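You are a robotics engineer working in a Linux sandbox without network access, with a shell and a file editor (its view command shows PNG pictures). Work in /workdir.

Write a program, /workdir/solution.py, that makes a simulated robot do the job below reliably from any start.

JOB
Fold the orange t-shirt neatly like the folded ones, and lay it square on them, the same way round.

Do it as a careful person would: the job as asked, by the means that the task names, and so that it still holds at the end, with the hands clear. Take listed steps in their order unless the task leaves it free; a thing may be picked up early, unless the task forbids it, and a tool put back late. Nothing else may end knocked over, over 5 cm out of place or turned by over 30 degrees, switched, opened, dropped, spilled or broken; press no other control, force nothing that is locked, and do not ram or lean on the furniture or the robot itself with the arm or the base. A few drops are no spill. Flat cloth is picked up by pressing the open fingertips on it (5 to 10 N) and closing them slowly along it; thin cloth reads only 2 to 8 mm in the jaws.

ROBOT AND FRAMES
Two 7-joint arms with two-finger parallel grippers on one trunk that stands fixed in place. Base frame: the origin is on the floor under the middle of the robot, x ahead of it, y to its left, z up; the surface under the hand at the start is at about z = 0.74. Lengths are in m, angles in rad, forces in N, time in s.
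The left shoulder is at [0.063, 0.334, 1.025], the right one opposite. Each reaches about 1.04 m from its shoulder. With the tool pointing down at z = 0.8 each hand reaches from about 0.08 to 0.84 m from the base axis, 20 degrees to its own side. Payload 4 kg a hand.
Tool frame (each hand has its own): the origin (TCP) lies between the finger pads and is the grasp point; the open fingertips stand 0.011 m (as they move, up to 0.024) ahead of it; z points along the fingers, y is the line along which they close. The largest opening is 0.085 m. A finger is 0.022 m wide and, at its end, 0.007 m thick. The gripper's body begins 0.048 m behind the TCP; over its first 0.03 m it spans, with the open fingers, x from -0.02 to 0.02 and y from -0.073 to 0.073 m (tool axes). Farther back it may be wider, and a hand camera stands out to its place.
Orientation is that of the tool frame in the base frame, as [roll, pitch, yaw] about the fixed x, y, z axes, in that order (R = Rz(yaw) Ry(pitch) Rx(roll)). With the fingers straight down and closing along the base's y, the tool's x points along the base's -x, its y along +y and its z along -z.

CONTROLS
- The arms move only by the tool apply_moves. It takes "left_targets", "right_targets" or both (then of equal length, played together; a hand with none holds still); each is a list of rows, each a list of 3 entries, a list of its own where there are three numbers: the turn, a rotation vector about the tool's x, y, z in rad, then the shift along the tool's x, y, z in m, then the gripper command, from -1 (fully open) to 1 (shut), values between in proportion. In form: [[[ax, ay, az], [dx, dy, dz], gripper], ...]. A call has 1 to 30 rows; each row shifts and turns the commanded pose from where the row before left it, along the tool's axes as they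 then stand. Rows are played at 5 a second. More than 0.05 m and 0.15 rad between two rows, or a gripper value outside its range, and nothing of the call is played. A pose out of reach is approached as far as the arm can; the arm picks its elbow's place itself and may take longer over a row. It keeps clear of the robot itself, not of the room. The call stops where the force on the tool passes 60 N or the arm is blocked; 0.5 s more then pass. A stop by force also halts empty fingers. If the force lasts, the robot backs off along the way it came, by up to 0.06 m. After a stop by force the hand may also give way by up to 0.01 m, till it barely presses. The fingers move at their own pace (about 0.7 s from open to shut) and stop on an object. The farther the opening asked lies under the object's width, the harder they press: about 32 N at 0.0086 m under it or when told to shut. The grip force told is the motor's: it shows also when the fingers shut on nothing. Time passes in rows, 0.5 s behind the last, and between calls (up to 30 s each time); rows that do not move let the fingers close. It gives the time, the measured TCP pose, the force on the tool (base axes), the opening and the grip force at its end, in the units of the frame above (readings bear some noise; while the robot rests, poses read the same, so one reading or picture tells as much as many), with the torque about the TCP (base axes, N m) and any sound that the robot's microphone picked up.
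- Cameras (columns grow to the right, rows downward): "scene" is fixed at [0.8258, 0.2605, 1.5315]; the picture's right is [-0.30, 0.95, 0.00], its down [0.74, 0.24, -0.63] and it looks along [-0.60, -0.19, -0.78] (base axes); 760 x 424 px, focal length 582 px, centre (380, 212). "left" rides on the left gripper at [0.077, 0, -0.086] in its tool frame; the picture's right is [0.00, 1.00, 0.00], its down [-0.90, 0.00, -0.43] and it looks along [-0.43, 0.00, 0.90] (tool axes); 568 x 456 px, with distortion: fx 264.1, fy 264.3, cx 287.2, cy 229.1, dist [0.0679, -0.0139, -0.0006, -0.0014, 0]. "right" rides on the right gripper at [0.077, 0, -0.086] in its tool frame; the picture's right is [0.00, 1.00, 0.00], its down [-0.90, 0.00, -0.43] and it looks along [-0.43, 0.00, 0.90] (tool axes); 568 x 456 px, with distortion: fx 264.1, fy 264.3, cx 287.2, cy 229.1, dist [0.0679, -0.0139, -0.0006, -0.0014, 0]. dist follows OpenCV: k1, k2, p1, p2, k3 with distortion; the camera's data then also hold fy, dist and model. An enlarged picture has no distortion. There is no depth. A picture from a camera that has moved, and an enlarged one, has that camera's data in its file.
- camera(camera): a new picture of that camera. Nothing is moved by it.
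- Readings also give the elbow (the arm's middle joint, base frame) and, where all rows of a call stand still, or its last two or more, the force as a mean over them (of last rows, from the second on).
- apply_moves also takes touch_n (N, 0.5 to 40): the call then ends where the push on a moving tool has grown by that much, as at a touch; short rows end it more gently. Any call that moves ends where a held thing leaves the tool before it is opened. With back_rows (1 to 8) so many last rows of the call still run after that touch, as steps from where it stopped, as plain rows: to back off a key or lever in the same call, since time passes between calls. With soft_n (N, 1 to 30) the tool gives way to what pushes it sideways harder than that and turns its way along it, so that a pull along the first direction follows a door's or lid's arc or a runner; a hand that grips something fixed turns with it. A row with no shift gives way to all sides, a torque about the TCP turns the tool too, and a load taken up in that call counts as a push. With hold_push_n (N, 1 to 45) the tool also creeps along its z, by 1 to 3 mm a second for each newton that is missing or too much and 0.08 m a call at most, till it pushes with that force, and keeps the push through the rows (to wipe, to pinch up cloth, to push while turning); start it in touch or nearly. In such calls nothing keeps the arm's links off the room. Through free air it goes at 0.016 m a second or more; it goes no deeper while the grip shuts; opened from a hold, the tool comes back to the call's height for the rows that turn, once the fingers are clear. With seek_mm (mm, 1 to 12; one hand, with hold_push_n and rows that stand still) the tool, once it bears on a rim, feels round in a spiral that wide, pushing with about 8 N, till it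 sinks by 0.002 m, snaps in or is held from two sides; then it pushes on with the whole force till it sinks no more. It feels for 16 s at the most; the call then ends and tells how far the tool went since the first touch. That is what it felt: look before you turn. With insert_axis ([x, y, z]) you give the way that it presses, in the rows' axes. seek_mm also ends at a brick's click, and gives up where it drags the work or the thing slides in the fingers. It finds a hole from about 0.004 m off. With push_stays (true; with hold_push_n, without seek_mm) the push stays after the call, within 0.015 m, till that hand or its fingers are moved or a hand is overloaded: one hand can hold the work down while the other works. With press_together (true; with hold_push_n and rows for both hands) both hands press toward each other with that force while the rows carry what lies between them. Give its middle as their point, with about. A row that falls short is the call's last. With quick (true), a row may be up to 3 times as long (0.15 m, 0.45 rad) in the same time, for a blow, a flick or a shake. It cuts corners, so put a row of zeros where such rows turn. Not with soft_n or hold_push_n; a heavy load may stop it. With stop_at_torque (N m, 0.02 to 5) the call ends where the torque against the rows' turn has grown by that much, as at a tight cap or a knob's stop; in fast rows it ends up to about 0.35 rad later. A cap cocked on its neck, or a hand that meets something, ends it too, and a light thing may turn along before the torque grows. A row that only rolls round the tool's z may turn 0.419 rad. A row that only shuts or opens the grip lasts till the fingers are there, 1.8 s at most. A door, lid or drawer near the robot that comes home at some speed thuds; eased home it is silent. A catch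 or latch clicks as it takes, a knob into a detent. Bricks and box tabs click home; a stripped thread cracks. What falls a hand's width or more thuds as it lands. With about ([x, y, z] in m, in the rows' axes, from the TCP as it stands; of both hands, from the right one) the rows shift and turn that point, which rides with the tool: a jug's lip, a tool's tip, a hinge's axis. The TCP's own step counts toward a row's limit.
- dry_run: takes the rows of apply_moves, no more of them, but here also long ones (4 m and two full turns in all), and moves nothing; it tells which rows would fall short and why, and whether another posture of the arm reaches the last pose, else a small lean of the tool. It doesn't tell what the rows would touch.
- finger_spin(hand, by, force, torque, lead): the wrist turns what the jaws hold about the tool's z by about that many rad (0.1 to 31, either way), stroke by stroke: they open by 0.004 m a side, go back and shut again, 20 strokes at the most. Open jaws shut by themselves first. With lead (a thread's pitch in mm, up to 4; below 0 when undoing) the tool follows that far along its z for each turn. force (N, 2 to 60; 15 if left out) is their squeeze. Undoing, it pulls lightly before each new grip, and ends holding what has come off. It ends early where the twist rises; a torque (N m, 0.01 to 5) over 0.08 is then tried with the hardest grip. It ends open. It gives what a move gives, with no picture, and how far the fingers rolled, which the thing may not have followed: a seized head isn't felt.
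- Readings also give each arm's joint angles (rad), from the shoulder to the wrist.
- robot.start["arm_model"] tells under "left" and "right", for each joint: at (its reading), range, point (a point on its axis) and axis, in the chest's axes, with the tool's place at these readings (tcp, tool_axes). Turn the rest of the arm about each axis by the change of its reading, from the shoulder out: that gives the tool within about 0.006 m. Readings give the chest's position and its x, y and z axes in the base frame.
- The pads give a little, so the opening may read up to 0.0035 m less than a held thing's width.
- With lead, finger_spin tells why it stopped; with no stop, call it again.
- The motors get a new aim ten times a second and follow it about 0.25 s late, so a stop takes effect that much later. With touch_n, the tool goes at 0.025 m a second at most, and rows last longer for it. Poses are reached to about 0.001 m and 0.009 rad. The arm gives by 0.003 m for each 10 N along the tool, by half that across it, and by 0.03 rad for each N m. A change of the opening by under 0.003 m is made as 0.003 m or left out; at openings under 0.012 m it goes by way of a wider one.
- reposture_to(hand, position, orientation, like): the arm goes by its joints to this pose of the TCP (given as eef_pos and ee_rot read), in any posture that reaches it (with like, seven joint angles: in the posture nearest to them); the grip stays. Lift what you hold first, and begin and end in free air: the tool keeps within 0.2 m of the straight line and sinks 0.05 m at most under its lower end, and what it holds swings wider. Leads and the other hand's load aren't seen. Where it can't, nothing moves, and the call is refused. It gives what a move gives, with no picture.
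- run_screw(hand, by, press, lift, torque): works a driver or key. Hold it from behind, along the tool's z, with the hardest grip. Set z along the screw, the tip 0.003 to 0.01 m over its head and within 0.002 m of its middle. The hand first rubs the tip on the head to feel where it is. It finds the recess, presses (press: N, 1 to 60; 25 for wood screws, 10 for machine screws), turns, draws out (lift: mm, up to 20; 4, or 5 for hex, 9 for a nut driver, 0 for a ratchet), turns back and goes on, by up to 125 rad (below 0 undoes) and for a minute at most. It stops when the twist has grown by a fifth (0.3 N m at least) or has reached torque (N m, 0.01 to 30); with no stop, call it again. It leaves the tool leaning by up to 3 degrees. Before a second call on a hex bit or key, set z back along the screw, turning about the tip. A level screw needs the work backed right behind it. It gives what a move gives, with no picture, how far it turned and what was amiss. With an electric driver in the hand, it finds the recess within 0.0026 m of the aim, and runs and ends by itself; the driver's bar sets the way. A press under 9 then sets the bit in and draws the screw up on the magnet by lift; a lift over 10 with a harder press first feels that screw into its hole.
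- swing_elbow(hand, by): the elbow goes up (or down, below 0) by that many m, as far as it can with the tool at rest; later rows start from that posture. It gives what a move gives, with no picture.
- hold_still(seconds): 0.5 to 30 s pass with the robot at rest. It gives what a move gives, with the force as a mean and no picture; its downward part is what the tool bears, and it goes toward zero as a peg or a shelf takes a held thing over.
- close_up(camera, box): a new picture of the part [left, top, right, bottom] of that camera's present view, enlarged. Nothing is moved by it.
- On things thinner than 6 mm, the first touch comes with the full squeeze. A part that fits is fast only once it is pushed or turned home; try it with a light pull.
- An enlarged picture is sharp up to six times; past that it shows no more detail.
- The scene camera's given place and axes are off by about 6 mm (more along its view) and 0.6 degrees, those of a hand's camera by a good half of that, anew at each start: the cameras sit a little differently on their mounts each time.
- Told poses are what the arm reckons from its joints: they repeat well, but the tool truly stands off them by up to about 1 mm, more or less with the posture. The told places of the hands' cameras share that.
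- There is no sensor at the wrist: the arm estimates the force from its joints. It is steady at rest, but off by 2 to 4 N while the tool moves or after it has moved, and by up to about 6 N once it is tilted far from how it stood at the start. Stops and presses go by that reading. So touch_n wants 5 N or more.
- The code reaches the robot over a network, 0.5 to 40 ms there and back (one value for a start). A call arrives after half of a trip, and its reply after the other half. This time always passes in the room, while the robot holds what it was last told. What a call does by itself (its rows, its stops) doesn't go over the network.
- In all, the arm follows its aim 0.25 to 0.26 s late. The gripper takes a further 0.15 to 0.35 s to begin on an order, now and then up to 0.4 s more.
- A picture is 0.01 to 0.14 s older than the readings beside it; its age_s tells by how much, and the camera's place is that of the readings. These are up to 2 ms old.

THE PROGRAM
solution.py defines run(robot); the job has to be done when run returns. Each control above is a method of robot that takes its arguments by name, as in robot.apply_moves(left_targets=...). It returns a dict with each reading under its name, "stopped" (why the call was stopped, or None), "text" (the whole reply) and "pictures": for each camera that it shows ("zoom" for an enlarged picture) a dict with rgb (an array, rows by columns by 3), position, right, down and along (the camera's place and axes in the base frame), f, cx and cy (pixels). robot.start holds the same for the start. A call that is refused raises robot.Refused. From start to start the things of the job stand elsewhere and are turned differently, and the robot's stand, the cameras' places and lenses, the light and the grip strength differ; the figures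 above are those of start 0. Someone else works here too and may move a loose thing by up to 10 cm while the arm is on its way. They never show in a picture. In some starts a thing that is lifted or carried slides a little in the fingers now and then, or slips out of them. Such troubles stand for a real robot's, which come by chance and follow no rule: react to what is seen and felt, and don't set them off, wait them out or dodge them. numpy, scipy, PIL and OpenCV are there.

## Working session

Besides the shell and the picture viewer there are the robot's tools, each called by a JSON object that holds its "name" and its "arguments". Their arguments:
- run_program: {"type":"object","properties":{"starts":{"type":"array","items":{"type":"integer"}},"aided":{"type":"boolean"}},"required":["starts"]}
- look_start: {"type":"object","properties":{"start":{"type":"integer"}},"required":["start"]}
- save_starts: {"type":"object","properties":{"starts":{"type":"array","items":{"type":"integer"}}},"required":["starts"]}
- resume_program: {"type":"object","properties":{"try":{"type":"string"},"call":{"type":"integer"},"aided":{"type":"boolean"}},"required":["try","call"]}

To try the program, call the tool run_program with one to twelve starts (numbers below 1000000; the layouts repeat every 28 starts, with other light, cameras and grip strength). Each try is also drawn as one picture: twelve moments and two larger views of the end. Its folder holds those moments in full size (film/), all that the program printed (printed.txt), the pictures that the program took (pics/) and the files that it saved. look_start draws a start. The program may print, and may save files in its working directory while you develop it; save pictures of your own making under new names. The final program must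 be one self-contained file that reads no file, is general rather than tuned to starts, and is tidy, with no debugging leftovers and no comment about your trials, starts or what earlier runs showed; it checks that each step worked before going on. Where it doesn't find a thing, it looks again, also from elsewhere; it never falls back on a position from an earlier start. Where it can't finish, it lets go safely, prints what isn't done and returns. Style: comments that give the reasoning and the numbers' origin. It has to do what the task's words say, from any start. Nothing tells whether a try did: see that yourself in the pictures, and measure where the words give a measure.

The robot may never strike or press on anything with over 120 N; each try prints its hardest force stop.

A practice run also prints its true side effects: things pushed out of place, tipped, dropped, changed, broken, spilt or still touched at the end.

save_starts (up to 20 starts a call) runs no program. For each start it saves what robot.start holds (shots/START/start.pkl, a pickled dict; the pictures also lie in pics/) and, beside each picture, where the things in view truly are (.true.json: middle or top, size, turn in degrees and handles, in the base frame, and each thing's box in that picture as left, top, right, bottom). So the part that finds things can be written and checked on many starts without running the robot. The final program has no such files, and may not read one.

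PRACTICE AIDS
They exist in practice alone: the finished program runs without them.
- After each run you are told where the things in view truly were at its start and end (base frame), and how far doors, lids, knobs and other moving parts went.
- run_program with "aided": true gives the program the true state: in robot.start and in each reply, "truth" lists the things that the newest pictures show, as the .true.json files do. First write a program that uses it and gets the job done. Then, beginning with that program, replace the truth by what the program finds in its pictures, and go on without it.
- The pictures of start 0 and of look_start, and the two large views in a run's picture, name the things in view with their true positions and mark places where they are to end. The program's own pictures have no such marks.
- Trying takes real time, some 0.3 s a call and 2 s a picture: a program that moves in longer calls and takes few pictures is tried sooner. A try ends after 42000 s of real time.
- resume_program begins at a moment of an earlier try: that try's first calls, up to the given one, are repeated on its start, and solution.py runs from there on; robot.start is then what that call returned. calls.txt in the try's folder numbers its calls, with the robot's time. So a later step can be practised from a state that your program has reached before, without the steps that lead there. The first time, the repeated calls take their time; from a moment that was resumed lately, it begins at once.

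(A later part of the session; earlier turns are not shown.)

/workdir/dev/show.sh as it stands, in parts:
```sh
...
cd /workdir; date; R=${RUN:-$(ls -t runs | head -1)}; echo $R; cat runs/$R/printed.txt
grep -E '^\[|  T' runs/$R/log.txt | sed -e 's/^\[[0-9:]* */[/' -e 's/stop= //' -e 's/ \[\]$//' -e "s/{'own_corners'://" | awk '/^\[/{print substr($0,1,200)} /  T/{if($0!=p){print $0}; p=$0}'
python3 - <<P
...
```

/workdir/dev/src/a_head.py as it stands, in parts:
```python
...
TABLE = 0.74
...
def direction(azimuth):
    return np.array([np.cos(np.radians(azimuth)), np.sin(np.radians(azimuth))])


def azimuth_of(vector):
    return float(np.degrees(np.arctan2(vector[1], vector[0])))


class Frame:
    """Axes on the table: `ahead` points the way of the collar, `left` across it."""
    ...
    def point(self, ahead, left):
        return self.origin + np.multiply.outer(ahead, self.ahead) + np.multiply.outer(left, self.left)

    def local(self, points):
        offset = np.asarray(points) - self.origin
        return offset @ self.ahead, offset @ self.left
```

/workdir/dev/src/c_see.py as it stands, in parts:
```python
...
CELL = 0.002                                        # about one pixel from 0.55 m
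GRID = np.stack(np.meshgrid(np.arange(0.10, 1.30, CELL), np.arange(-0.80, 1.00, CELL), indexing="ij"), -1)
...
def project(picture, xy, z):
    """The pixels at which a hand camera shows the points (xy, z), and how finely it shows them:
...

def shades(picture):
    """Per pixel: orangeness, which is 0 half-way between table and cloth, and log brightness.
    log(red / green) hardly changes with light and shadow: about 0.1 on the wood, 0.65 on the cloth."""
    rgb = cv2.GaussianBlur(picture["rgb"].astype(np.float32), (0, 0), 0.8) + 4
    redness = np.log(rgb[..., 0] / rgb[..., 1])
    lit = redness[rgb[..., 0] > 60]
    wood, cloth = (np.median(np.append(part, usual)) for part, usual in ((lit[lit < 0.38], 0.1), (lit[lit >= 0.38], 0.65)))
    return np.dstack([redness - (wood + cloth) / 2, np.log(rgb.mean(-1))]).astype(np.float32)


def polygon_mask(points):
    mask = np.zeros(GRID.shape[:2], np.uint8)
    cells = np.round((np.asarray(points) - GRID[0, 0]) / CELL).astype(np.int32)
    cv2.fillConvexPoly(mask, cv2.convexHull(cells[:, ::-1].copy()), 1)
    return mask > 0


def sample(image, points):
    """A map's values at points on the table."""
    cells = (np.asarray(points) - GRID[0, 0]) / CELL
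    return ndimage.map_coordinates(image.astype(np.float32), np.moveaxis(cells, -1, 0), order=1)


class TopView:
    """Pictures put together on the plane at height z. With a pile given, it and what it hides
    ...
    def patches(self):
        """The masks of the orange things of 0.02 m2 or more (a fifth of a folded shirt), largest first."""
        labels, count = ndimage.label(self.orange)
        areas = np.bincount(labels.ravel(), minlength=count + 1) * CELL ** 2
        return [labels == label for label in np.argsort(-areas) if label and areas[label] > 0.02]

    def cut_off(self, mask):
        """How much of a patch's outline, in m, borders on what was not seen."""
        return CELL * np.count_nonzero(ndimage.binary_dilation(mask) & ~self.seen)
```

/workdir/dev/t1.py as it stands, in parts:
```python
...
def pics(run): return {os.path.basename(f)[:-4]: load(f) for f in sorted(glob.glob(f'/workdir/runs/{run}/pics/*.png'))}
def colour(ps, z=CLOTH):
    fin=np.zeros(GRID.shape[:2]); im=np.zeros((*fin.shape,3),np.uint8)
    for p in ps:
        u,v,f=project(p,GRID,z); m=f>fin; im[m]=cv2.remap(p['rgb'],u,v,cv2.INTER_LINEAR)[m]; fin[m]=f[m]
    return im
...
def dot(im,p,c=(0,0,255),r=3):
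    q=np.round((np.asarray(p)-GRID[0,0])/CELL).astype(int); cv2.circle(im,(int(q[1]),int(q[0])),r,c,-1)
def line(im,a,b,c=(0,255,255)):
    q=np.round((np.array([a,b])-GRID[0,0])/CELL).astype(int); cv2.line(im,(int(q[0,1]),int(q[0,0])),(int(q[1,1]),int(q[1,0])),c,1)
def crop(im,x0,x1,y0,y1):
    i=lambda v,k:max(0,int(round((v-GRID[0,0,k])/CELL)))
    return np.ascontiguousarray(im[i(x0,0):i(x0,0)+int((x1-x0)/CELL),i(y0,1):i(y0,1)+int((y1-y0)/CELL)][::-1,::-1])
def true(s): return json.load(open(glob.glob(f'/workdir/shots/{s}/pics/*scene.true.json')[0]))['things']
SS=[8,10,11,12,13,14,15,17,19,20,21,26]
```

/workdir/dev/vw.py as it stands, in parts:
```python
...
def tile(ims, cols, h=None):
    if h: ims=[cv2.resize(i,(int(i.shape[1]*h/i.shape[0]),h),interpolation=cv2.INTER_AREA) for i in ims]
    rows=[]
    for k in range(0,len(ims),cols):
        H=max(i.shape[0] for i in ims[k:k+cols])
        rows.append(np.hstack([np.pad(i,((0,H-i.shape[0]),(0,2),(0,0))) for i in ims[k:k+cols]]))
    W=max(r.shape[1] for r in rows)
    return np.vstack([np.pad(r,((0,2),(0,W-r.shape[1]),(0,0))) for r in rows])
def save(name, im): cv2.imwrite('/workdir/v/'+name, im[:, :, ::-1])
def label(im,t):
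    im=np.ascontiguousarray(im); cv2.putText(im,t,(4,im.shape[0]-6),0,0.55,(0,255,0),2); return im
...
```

View /workdir/v/p.jpg

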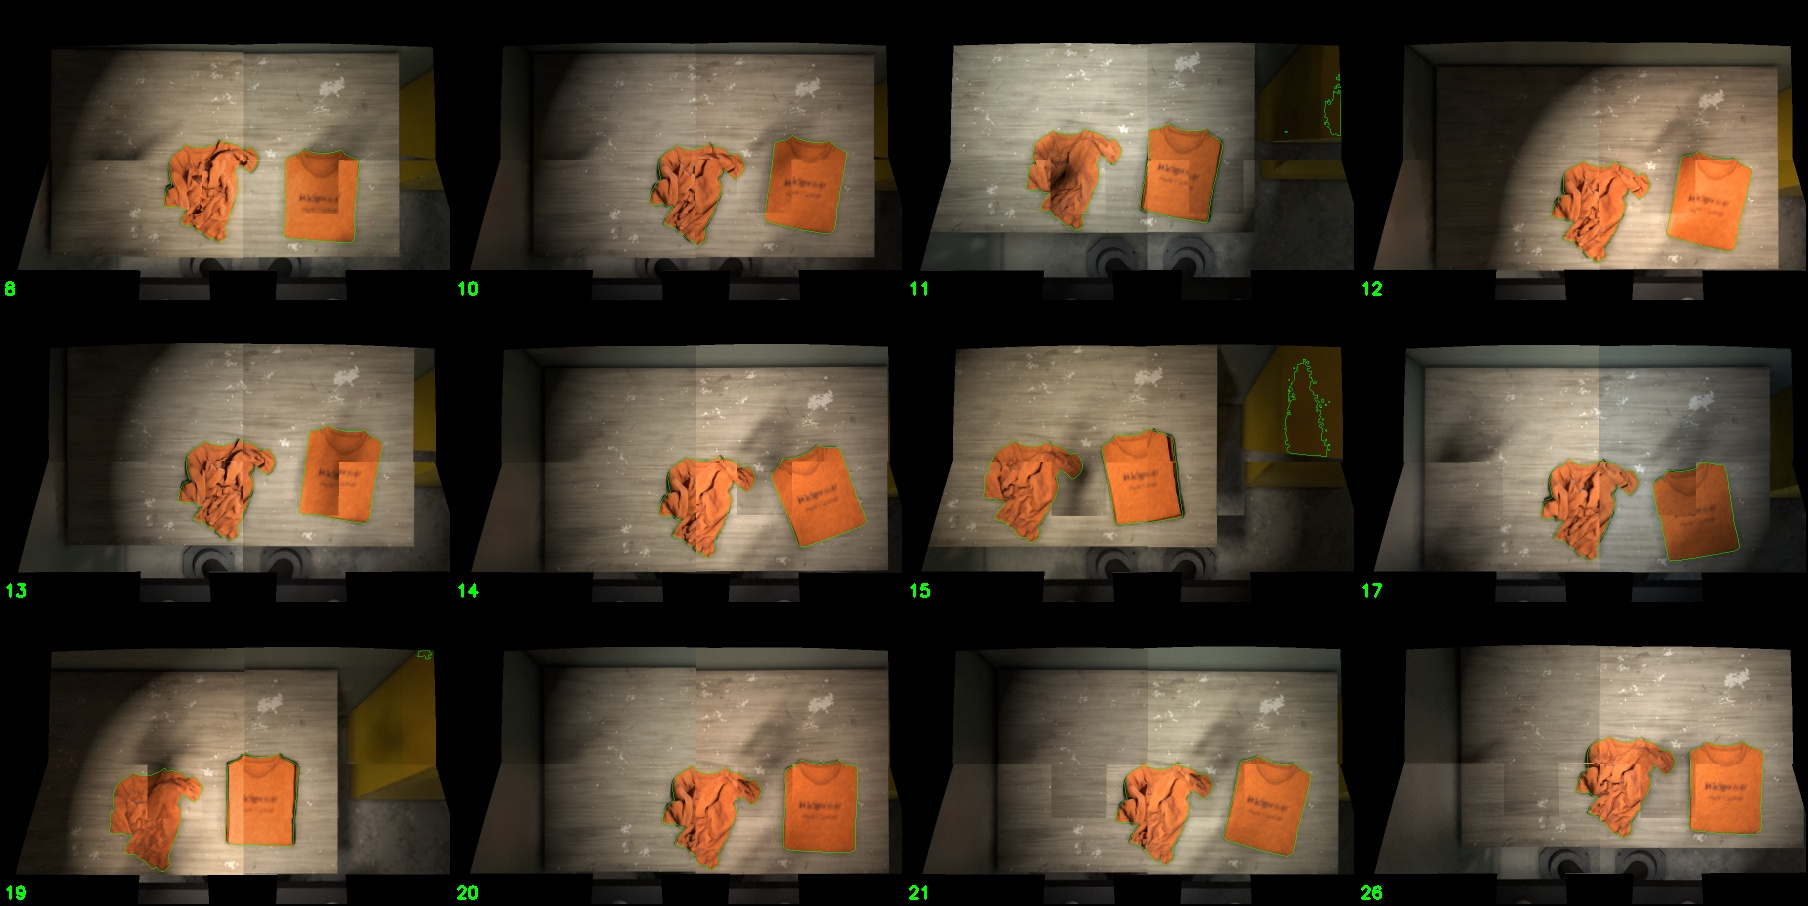

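```bash
cd /workdir; grep -h '  J' runs/016_start{15,26}/log.txt | cut -c1-110; grep -h -i 'refused\|\["\|\[.[a-z]' runs/016_*/log.txt | head -5 | cut -c1-300; python3 - <<'P'
exec(open('/workdir/dev/t1.py').read())
for s in (11,15,19,17,12):
    P=list(pics(f'016_start{s}').values())[3:]
    im=colour(P[:4]).astype(np.float32); im=cv2.GaussianBlur(im,(0,0),1)+4; V=TopView(P[:4])
    rg=np.log(im[...,0]/im[...,1]); gb=np.log(im[...,1]/im[...,2])
    box=V.orange&(GRID[...,1]<true(s)[1]['centre'][1]-0.3); cl=ndimage.binary_erosion(V.orange&~box,iterations=3)
    print(s,'cloth',np.percentile((gb/rg)[cl],[1,50,99]).round(2),'box',np.percentile((gb/rg)[box],[1,50,99]).round(2) if box.any() else '')
import matplotlib
P
python3 - <<'P'
exec(open('/workdir/dev/t1.py').read())
for s in SS:
    P=list(pics(f'016_start{s}').values())[3:]
    V=TopView(P[:4]); cl=V.patches()[:2]; pts=GRID[cl[0]|cl[1]]; lo,hi=pts.min(0),pts.max(0)
    G=[]
    for p in P[:4]:
        u,v,f=project(p,GRID,TABLE); sh=cv2.remap(shades(p),u,v,cv2.INTER_LINEAR)
        ok=ndimage.binary_erosion((f>0)&(sh[...,0]<0),iterations=4)&(GRID[...,1]>lo[1]-0.05)&(GRID[...,1]<hi[1]+0.15)
        g=np.roll(sh,-3,0)-np.roll(sh,3,0); g[~ok]=np.nan; G.append(g)
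    G=np.concatenate(G,1); n=np.isfinite(G[...,0]).sum(1)
    import warnings; warnings.simplefilter('ignore')
    med=np.nanmedian(G,1); med[n<40]=0
    sc=np.hypot(med[:,0]*4,med[:,1]); x=GRID[:,0,0]
    def top(m):
        q=np.where(m&(sc==ndimage.maximum_filter1d(sc,9)),sc,0); k=np.argsort(-q)[:3]; return [(round(float(x[i]),3),round(float(q[i]),2)) for i in k]
    print(s,round(lo[0],3),top((x<lo[0]+0.01)&(x>lo[0]-0.12)),top(x>0.9))
P
```

```text
       J [-0.15, -0.06, -0.23, 1.37, 0.0, 1.65, -0.09] [0.91, 0.44, 0.04, 1.16, -0.02, 1.53, 2.27]
       J [-0.15, -0.06, -0.23, 1.37, 0.0, 1.65, -0.09] [-0.13, -0.04, -0.38, 1.35, 0.03, 1.65, -0.24]
       J [-0.15, -0.06, -0.23, 1.38, 0.0, 1.65, -0.08] [-0.13, -0.04, -0.37, 1.35, 0.03, 1.65, -0.24]
       J [-0.08, 0.46, -0.24, 1.1, 0.17, 1.16, -0.15] [-0.01, 0.48, -0.32, 1.08, 0.28, 1.18, -0.3]
       J [-0.52, 0.31, -0.18, 1.01, -0.01, 1.65, 0.35] [-0.56, -0.02, -0.14, 1.39, -0.08, 1.6, 0.41]
       J [-0.68, 0.04, -0.12, 1.35, -0.09, 1.6, 0.55] [-0.56, -0.02, -0.14, 1.39, -0.08, 1.6, 0.41]
       J [-0.68, 0.04, -0.13, 1.34, -0.09, 1.6, 0.54] [0.54, 0.63, -0.55, 0.61, 0.48, 1.83, -0.82]
       J [-0.68, 0.04, -0.13, 1.34, -0.09, 1.6, 0.55] [0.41, 0.59, -0.55, 0.63, 0.45, 1.84, -0.7]
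       J [-0.17, -0.06, -0.24, 1.37, -0.0, 1.66, -0.07] [-0.59, 0.35, -1.28, 1.53, 0.34, 1.51, 2.45]
       J [-0.17, -0.06, -0.24, 1.37, -0.0, 1.66, -0.07] [-0.09, -0.04, -0.35, 1.35, 0.04, 1.66, -0.25]
       J [-0.17, -0.06, -0.25, 1.37, 0.0, 1.64, -0.09] [-0.1, -0.04, -0.34, 1.35, 0.02, 1.65, -0.24]
       J [-0.07, 0.46, -0.22, 1.1, 0.16, 1.15, -0.14] [-0.03, 0.48, -0.34, 1.08, 0.28, 1.18, -0.29]
       J [0.61, 0.58, -0.23, 0.62, 0.26, 1.81, -0.72] [-0.59, -0.02, -0.16, 1.4, -0.08, 1.59, 0.42]
       J [-0.32, 0.02, 0.24, 1.36, -0.1, 1.6, 0.55] [-0.59, -0.02, -0.16, 1.4, -0.08, 1.59, 0.42]
       J [-0.32, 0.03, 0.25, 1.35, -0.1, 1.61, 0.55] [-0.35, 0.23, -0.28, 1.13, 0.04, 1.61, 0.09]
       J [-0.32, 0.03, 0.24, 1.35, -0.1, 1.61, 0.55] [-0.65, 0.36, -0.23, 0.94, -0.0, 1.68, 0.44]
11 cloth [0.71 1.08 1.26] box [3.87 4.73 5.45]
15 cloth [0.77 1.08 1.32] box [3.33 3.84 4.45]
19 cloth [0.75 1.04 1.26] box [3.67 4.27 4.8 ]
17 cloth [0.72 1.05 1.24] box 
12 cloth [0.75 1.08 1.25] box 
8 0.33 [(0.268, 0.58), (0.216, 0.13), (0.242, 0.09)] [(1.086, 0.8), (1.012, 0.06), (0.984, 0.05)]
10 0.318 [(0.268, 0.62), (0.214, 0.14), (0.302, 0.06)] [(1.084, 0.89), (1.008, 0.07), (0.916, 0.05)]
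11 0.378 [(0.37, 0.64), (0.346, 0.05), (0.324, 0.03)] [(1.122, 0.11), (1.11, 0.05), (1.086, 0.04)]
12 0.248 [(0.188, 0.94), (0.164, 0.94), (0.22, 0.81)] [(1.032, 0.94), (1.046, 0.69), (0.958, 0.08)]
13 0.344 [(0.324, 0.55), (0.24, 0.06), (0.29, 0.04)] [(1.128, 0.12), (1.076, 0.07), (1.038, 0.06)]
14 0.276 [(0.218, 1.27), (0.162, 0.98), (0.19, 0.82)] [(1.036, 0.85), (0.964, 0.05), (0.926, 0.03)]
15 0.338 [(0.318, 0.58), (0.222, 0.06), (0.236, 0.05)] [(1.12, 0.14), (1.072, 0.07), (1.034, 0.06)]
17 0.264 [(0.186, 1.23), (0.16, 0.95), (0.218, 0.74)] [(1.036, 0.87), (0.96, 0.06), (0.934, 0.04)]
19 0.228 [(0.216, 1.04), (0.156, 0.84), (0.184, 0.74)] [(1.028, 0.8), (0.958, 0.07), (0.928, 0.07)]
20 0.236 [(0.16, 0.98), (0.218, 0.8), (0.19, 0.59)] [(1.034, 0.7), (0.974, 0.05), (0.938, 0.05)]
21 0.256 [(0.22, 1.03), (0.16, 0.92), (0.19, 0.72)] [(1.034, 0.8), (0.96, 0.06), (0.928, 0.05)]
26 0.364 [(0.324, 0.55), (0.358, 0.06), (0.296, 0.04)] [(1.128, 0.07), (1.068, 0.06), (1.036, 0.05)]<stdin>:7: RuntimeWarning: divide by zero encountered in divide
<stdin>:7: RuntimeWarning: invalid value encountered in divide
Traceback (most recent call last):
  File "<stdin>", line 8, in <module>
ModuleNotFoundError: No module named 'matplotlib'
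```

```bash
cd /workdir/dev/src
python3 - <<'P'
f='c_see.py'; s=open(f).read()
old=s[s.index("def shades"):s.index("def polygon_mask")]
new='''def shades(picture):
    """Per pixel: orangeness, which is 0 half-way between table and cloth, and log brightness.
    log(red / green) hardly changes with light and shadow: about 0.1 on the wood, 0.65 on the cloth.
    On the cloth log(green / blue) is about as large; yellow and brown things have four times that."""
    rgb = cv2.GaussianBlur(picture["rgb"].astype(np.float32), (0, 0), 0.8) + 4
    redness = np.log(rgb[..., 0] / rgb[..., 1])
    redness[np.log(rgb[..., 1] / rgb[..., 2]) > np.maximum(2.2 * redness, 0.6)] = 0.1
    lit = redness[rgb[..., 0] > 60]
    wood, cloth = np.median(np.append(lit[lit < 0.38], 0.1)), np.median(np.append(lit[lit >= 0.38], 0.65))
    return np.dstack([redness - (wood + cloth) / 2, np.log(rgb.mean(-1))]).astype(np.float32)


'''
s=s.replace(old,new)
s=s.rstrip()+'''

    def edge(self, mask, points, way):
        """How far from each point a patch ends along `way`; nan where that end was not seen."""
        steps = np.arange(-0.9, 0.9, CELL / 2)
        inside = sample(mask, points[:, None] + steps[:, None] * way) > 0.5
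        ends = steps[len(steps) - 1 - np.argmax(inside[:, ::-1], 1)] + CELL / 4
        visible = sample(self.seen, points + (ends[:, None] + 0.005) * way) > 0.99
        return np.where(inside.any(1) & visible, ends, np.nan)


def contour_of(mask):
    """A patch's outline as cells (column, row)."""
    return max(cv2.findContours(mask.astype(np.uint8), cv2.RETR_EXTERNAL, cv2.CHAIN_APPROX_NONE)[0], key=len)


def places(cells):
    return np.asarray(cells, float).reshape(-1, 2)[:, ::-1] * CELL + GRID[0, 0]


def box_of(mask):
    """The smallest rectangle round a patch: its frame (along the longer side, facing away from
    the robot), its length and width, and the share of it that the patch fills."""
    corners = places(cv2.boxPoints(cv2.minAreaRect(contour_of(mask))))
    short, long = sorted((corners[1] - corners[0], corners[2] - corners[1]), key=np.linalg.norm)
    length, width = np.linalg.norm(long), np.linalg.norm(short)
    frame = Frame(corners.mean(0), (azimuth_of(long) + 90) % 180 - 90)
    return frame, length, width, mask.sum() * CELL ** 2 / (length * width)


def find_collar(mask, heading):
    """The middle of the line between the collar's two tips, or None. The neckline makes a bay
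    in the outline, about 0.14 wide and 0.02 deep, that opens toward `heading`."""
    outline = contour_of(mask)
    hull = np.sort(cv2.convexHull(outline, returnPoints=False).ravel())
    outline, centre = places(outline), GRID[mask].mean(0)
    best, collar = 0.0005, None         # m2; a third of the bay's area
    for first, last in zip(hull, np.append(hull[1:], hull[0] + len(outline))):
        shore = outline[np.arange(first, last + 1) % len(outline)]
        width = np.linalg.norm(shore[-1] - shore[0])
        if not 0.08 < width < 0.20:
            continue
        along = (shore[-1] - shore[0]) / width
        outward = np.array([along[1], -along[0]])
        outward *= np.sign(outward @ (shore[0] - centre))
        offset, depth = (shore - shore[0]) @ along, (shore[0] - shore) @ outward
        areas = depth * np.gradient(offset)
        if outward @ direction(heading) > 0.9 and areas.sum() > best:
            best, collar = areas.sum(), shore[0] + along * (areas @ offset) / areas.sum()
    return collar


def find_table(pictures, things):
    """The x of the table's near and far edge: the first clear steps in brightness or colour
    before and behind the things on it. Grain and shadows stay under 0.15, the edges are over 0.5."""
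    (near, right), (far, left) = things.min(0), things.max(0)
    band, x = GRID[:, (GRID[0, :, 1] > right - 0.05) & (GRID[0, :, 1] < left + 0.15)], GRID[:, 0, 0]
    changes = []
    for picture in pictures:
        u, v, fineness = project(picture, band, TABLE)
        values = cv2.remap(shades(picture), u, v, cv2.INTER_LINEAR)
        bare = ndimage.binary_erosion((fineness > 0) & (values[..., 0] < 0), iterations=4)
        changes.append(np.ma.array(np.roll(values, -3, 0) - np.roll(values, 3, 0), mask=np.dstack([~bare] * 2)))
    changes = np.ma.concatenate(changes, 1)
    seen = changes[..., 0].count(1) >= 40
    step = seen * np.linalg.norm(np.ma.median(changes, 1).filled(0) * [4, 1], axis=1)
    edges = x[(step > 0.28) & (step == ndimage.maximum_filter1d(step, 9))]
    before, behind = edges[(edges < near + 0.005) & (edges > near - 0.15)], edges[edges > far + 0.1]
    return (before[-1] if len(before) else near), (behind[0] if len(behind) else x[seen][-1])


class Pile(Frame):
    """The folded shirts: a frame at their middle, their size and the height of their top."""

    def __init__(self, origin, heading, length, width, top):
        super().__init__(origin, heading)
        self.length, self.width, self.top = length, width, top

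    def corners(self, margin=0.0):
        return self.point(np.array([1, 1, -1, -1]) * (self.length / 2 + margin),
                          np.array([1, -1, -1, 1]) * (self.width / 2 + margin))

    def silhouette(self, eye, z):
        """Points round what the pile covers of the plane at height z, seen from `eye`."""
        corners = self.corners(0.015)
        return np.vstack([corners, eye[:2] + (corners - eye[:2]) * (eye[2] - z) / (eye[2] - self.top)])


def height_of(pictures, frame):
    """The height at which two pictures of one camera agree best on the print and the collar."""
    patch = frame.point(*np.meshgrid(np.arange(-0.12, 0.16, CELL), np.arange(-0.10, 0.10, CELL), indexing="ij"))
    images = [shades(picture)[..., 1].copy() for picture in pictures]
    heights, scores = np.arange(TABLE + 0.005, TABLE + 0.12, 0.001), []
    for z in heights:
        views = [cv2.remap(image, *project(picture, patch, z)[:2], cv2.INTER_LINEAR) for picture, image in zip(pictures, images)]
        # The hand's shadow moves with it, so only fine detail counts.
        details = [(view - cv2.GaussianBlur(view, (0, 0), 4)).ravel() for view in views]
        scores.append(np.corrcoef(details)[0, 1])
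    return float(heights[np.argmax(scores)])


def measure_pile(pictures, rough):
    """The pile in two pictures from above it, or None where they don't show all of it."""
    top = height_of(pictures, rough)
    view = TopView(pictures, top)
    masks = [mask for mask in view.patches() if sample(mask, rough.origin[None])[0] > 0.5]
    if not masks or view.cut_off(masks[0]) > 0.02:
        return None
    frame, _, _, filled = box_of(masks[0])
    if filled < 0.85:
        return None
    for heading in (frame.heading, frame.heading + 180):
        collar = find_collar(masks[0], heading)
        if collar is not None:
            frame = Frame(frame.origin, heading)
            along, across = frame.point(np.linspace(-0.12, 0.10, 23), 0), frame.point(0, np.linspace(-0.1, 0.1, 21))
            left, right = (np.nanmedian(view.edge(masks[0], along, way)) for way in (frame.left, -frame.left))
            front, back = frame.local(collar)[0], np.nanmedian(view.edge(masks[0], across, -frame.ahead))
            return Pile(frame.point((front - back) / 2, (left - right) / 2), heading, front + back, left + right, top)
    return None

'''
open(f,'w').write(s)
P
cd /workdir; python3 - <<'P'
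exec(open('/workdir/dev/t1.py').read())
T=[]
for s in SS:
    P=list(pics(f'016_start{s}').values())[3:]
    V=TopView(P[:4]); ms=V.patches(); bx=[box_of(m) for m in ms]
    k=int(np.argmax([b[3] for b in bx])); t=true(s)[1]
    pl=measure_pile(P[5:7],bx[k][0])
    print(s,len(ms),[round(b[3],2) for b in bx],np.round(find_table(P[:4],GRID[ms[0]|ms[1]]),3),None if pl is None else (np.round((pl.origin-t['centre'][:2])*1000,0),round(pl.heading-t['yaw']-90,1),np.round([pl.length,pl.width,pl.top],3)))
    im=colour(P[5:7],pl.top if pl else 0.779)
    if pl:
        c=pl.corners(); [line(im,c[i],c[i-1]) for i in range(4)]
    x,y=t['centre'][:2]; T.append(label(crop(im,x-.25,x+.25,y-.22,y+.22),str(s)))
    im=outline(colour(P[4:5]),TopView(P[4:5]).orange); x,y=true(s)[0]['centre'][:2]
    for q in true(s)[0]['own_corners']: dot(im,q[:2])
    T.append(crop(im,x-.27,x+.23,y-.25,y+.23))
save('p.jpg',tile(T,8))
P
```

```text
8 2 [np.float64(0.92), np.float64(0.72)] [0.268 1.086] (array([-5., -5.]), -0.3, array([0.354, 0.276, 0.772]))
10 2 [np.float64(0.92), np.float64(0.7)] [0.268 1.084] (array([-6., -1.]), 0.9, array([0.355, 0.276, 0.767]))
11 2 [np.float64(0.89), np.float64(0.71)] [0.37  1.122] (array([-5., -8.]), -0.8, array([0.355, 0.277, 0.771]))
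12 2 [np.float64(0.93), np.float64(0.7)] [0.22  1.032] (array([-6., -2.]), 0.5, array([0.356, 0.275, 0.763]))
13 2 [np.float64(0.93), np.float64(0.71)] [0.324 1.128] (array([ -3., -11.]), 0.0, array([0.353, 0.275, 0.773]))
14 2 [np.float64(0.93), np.float64(0.69)] [0.218 1.036] (array([-0., -1.]), -0.4, array([0.357, 0.274, 0.771]))
15 2 [np.float64(0.91), np.float64(0.71)] [0.318 1.12 ] (array([-7., -6.]), -0.5, array([0.358, 0.277, 0.767]))
17 2 [np.float64(0.92), np.float64(0.7)] [0.218 1.036] (array([-5., -7.]), -0.1, array([0.351, 0.272, 0.782]))
19 2 [np.float64(0.92), np.float64(0.71)] [0.216 1.028] (array([-4., -4.]), 1.0, array([0.353, 0.275, 0.773]))
20 2 [np.float64(0.95), np.float64(0.68)] [0.218 1.034] (array([-7., -4.]), 0.2, array([0.354, 0.276, 0.772]))
21 2 [np.float64(0.94), np.float64(0.69)] [0.22  1.034] (array([-9., -1.]), 0.9, array([0.354, 0.275, 0.769]))
26 2 [np.float64(0.93), np.float64(0.69)] [0.324 1.128] (array([-1., -4.]), 1.0, array([0.353, 0.276, 0.768]))
```

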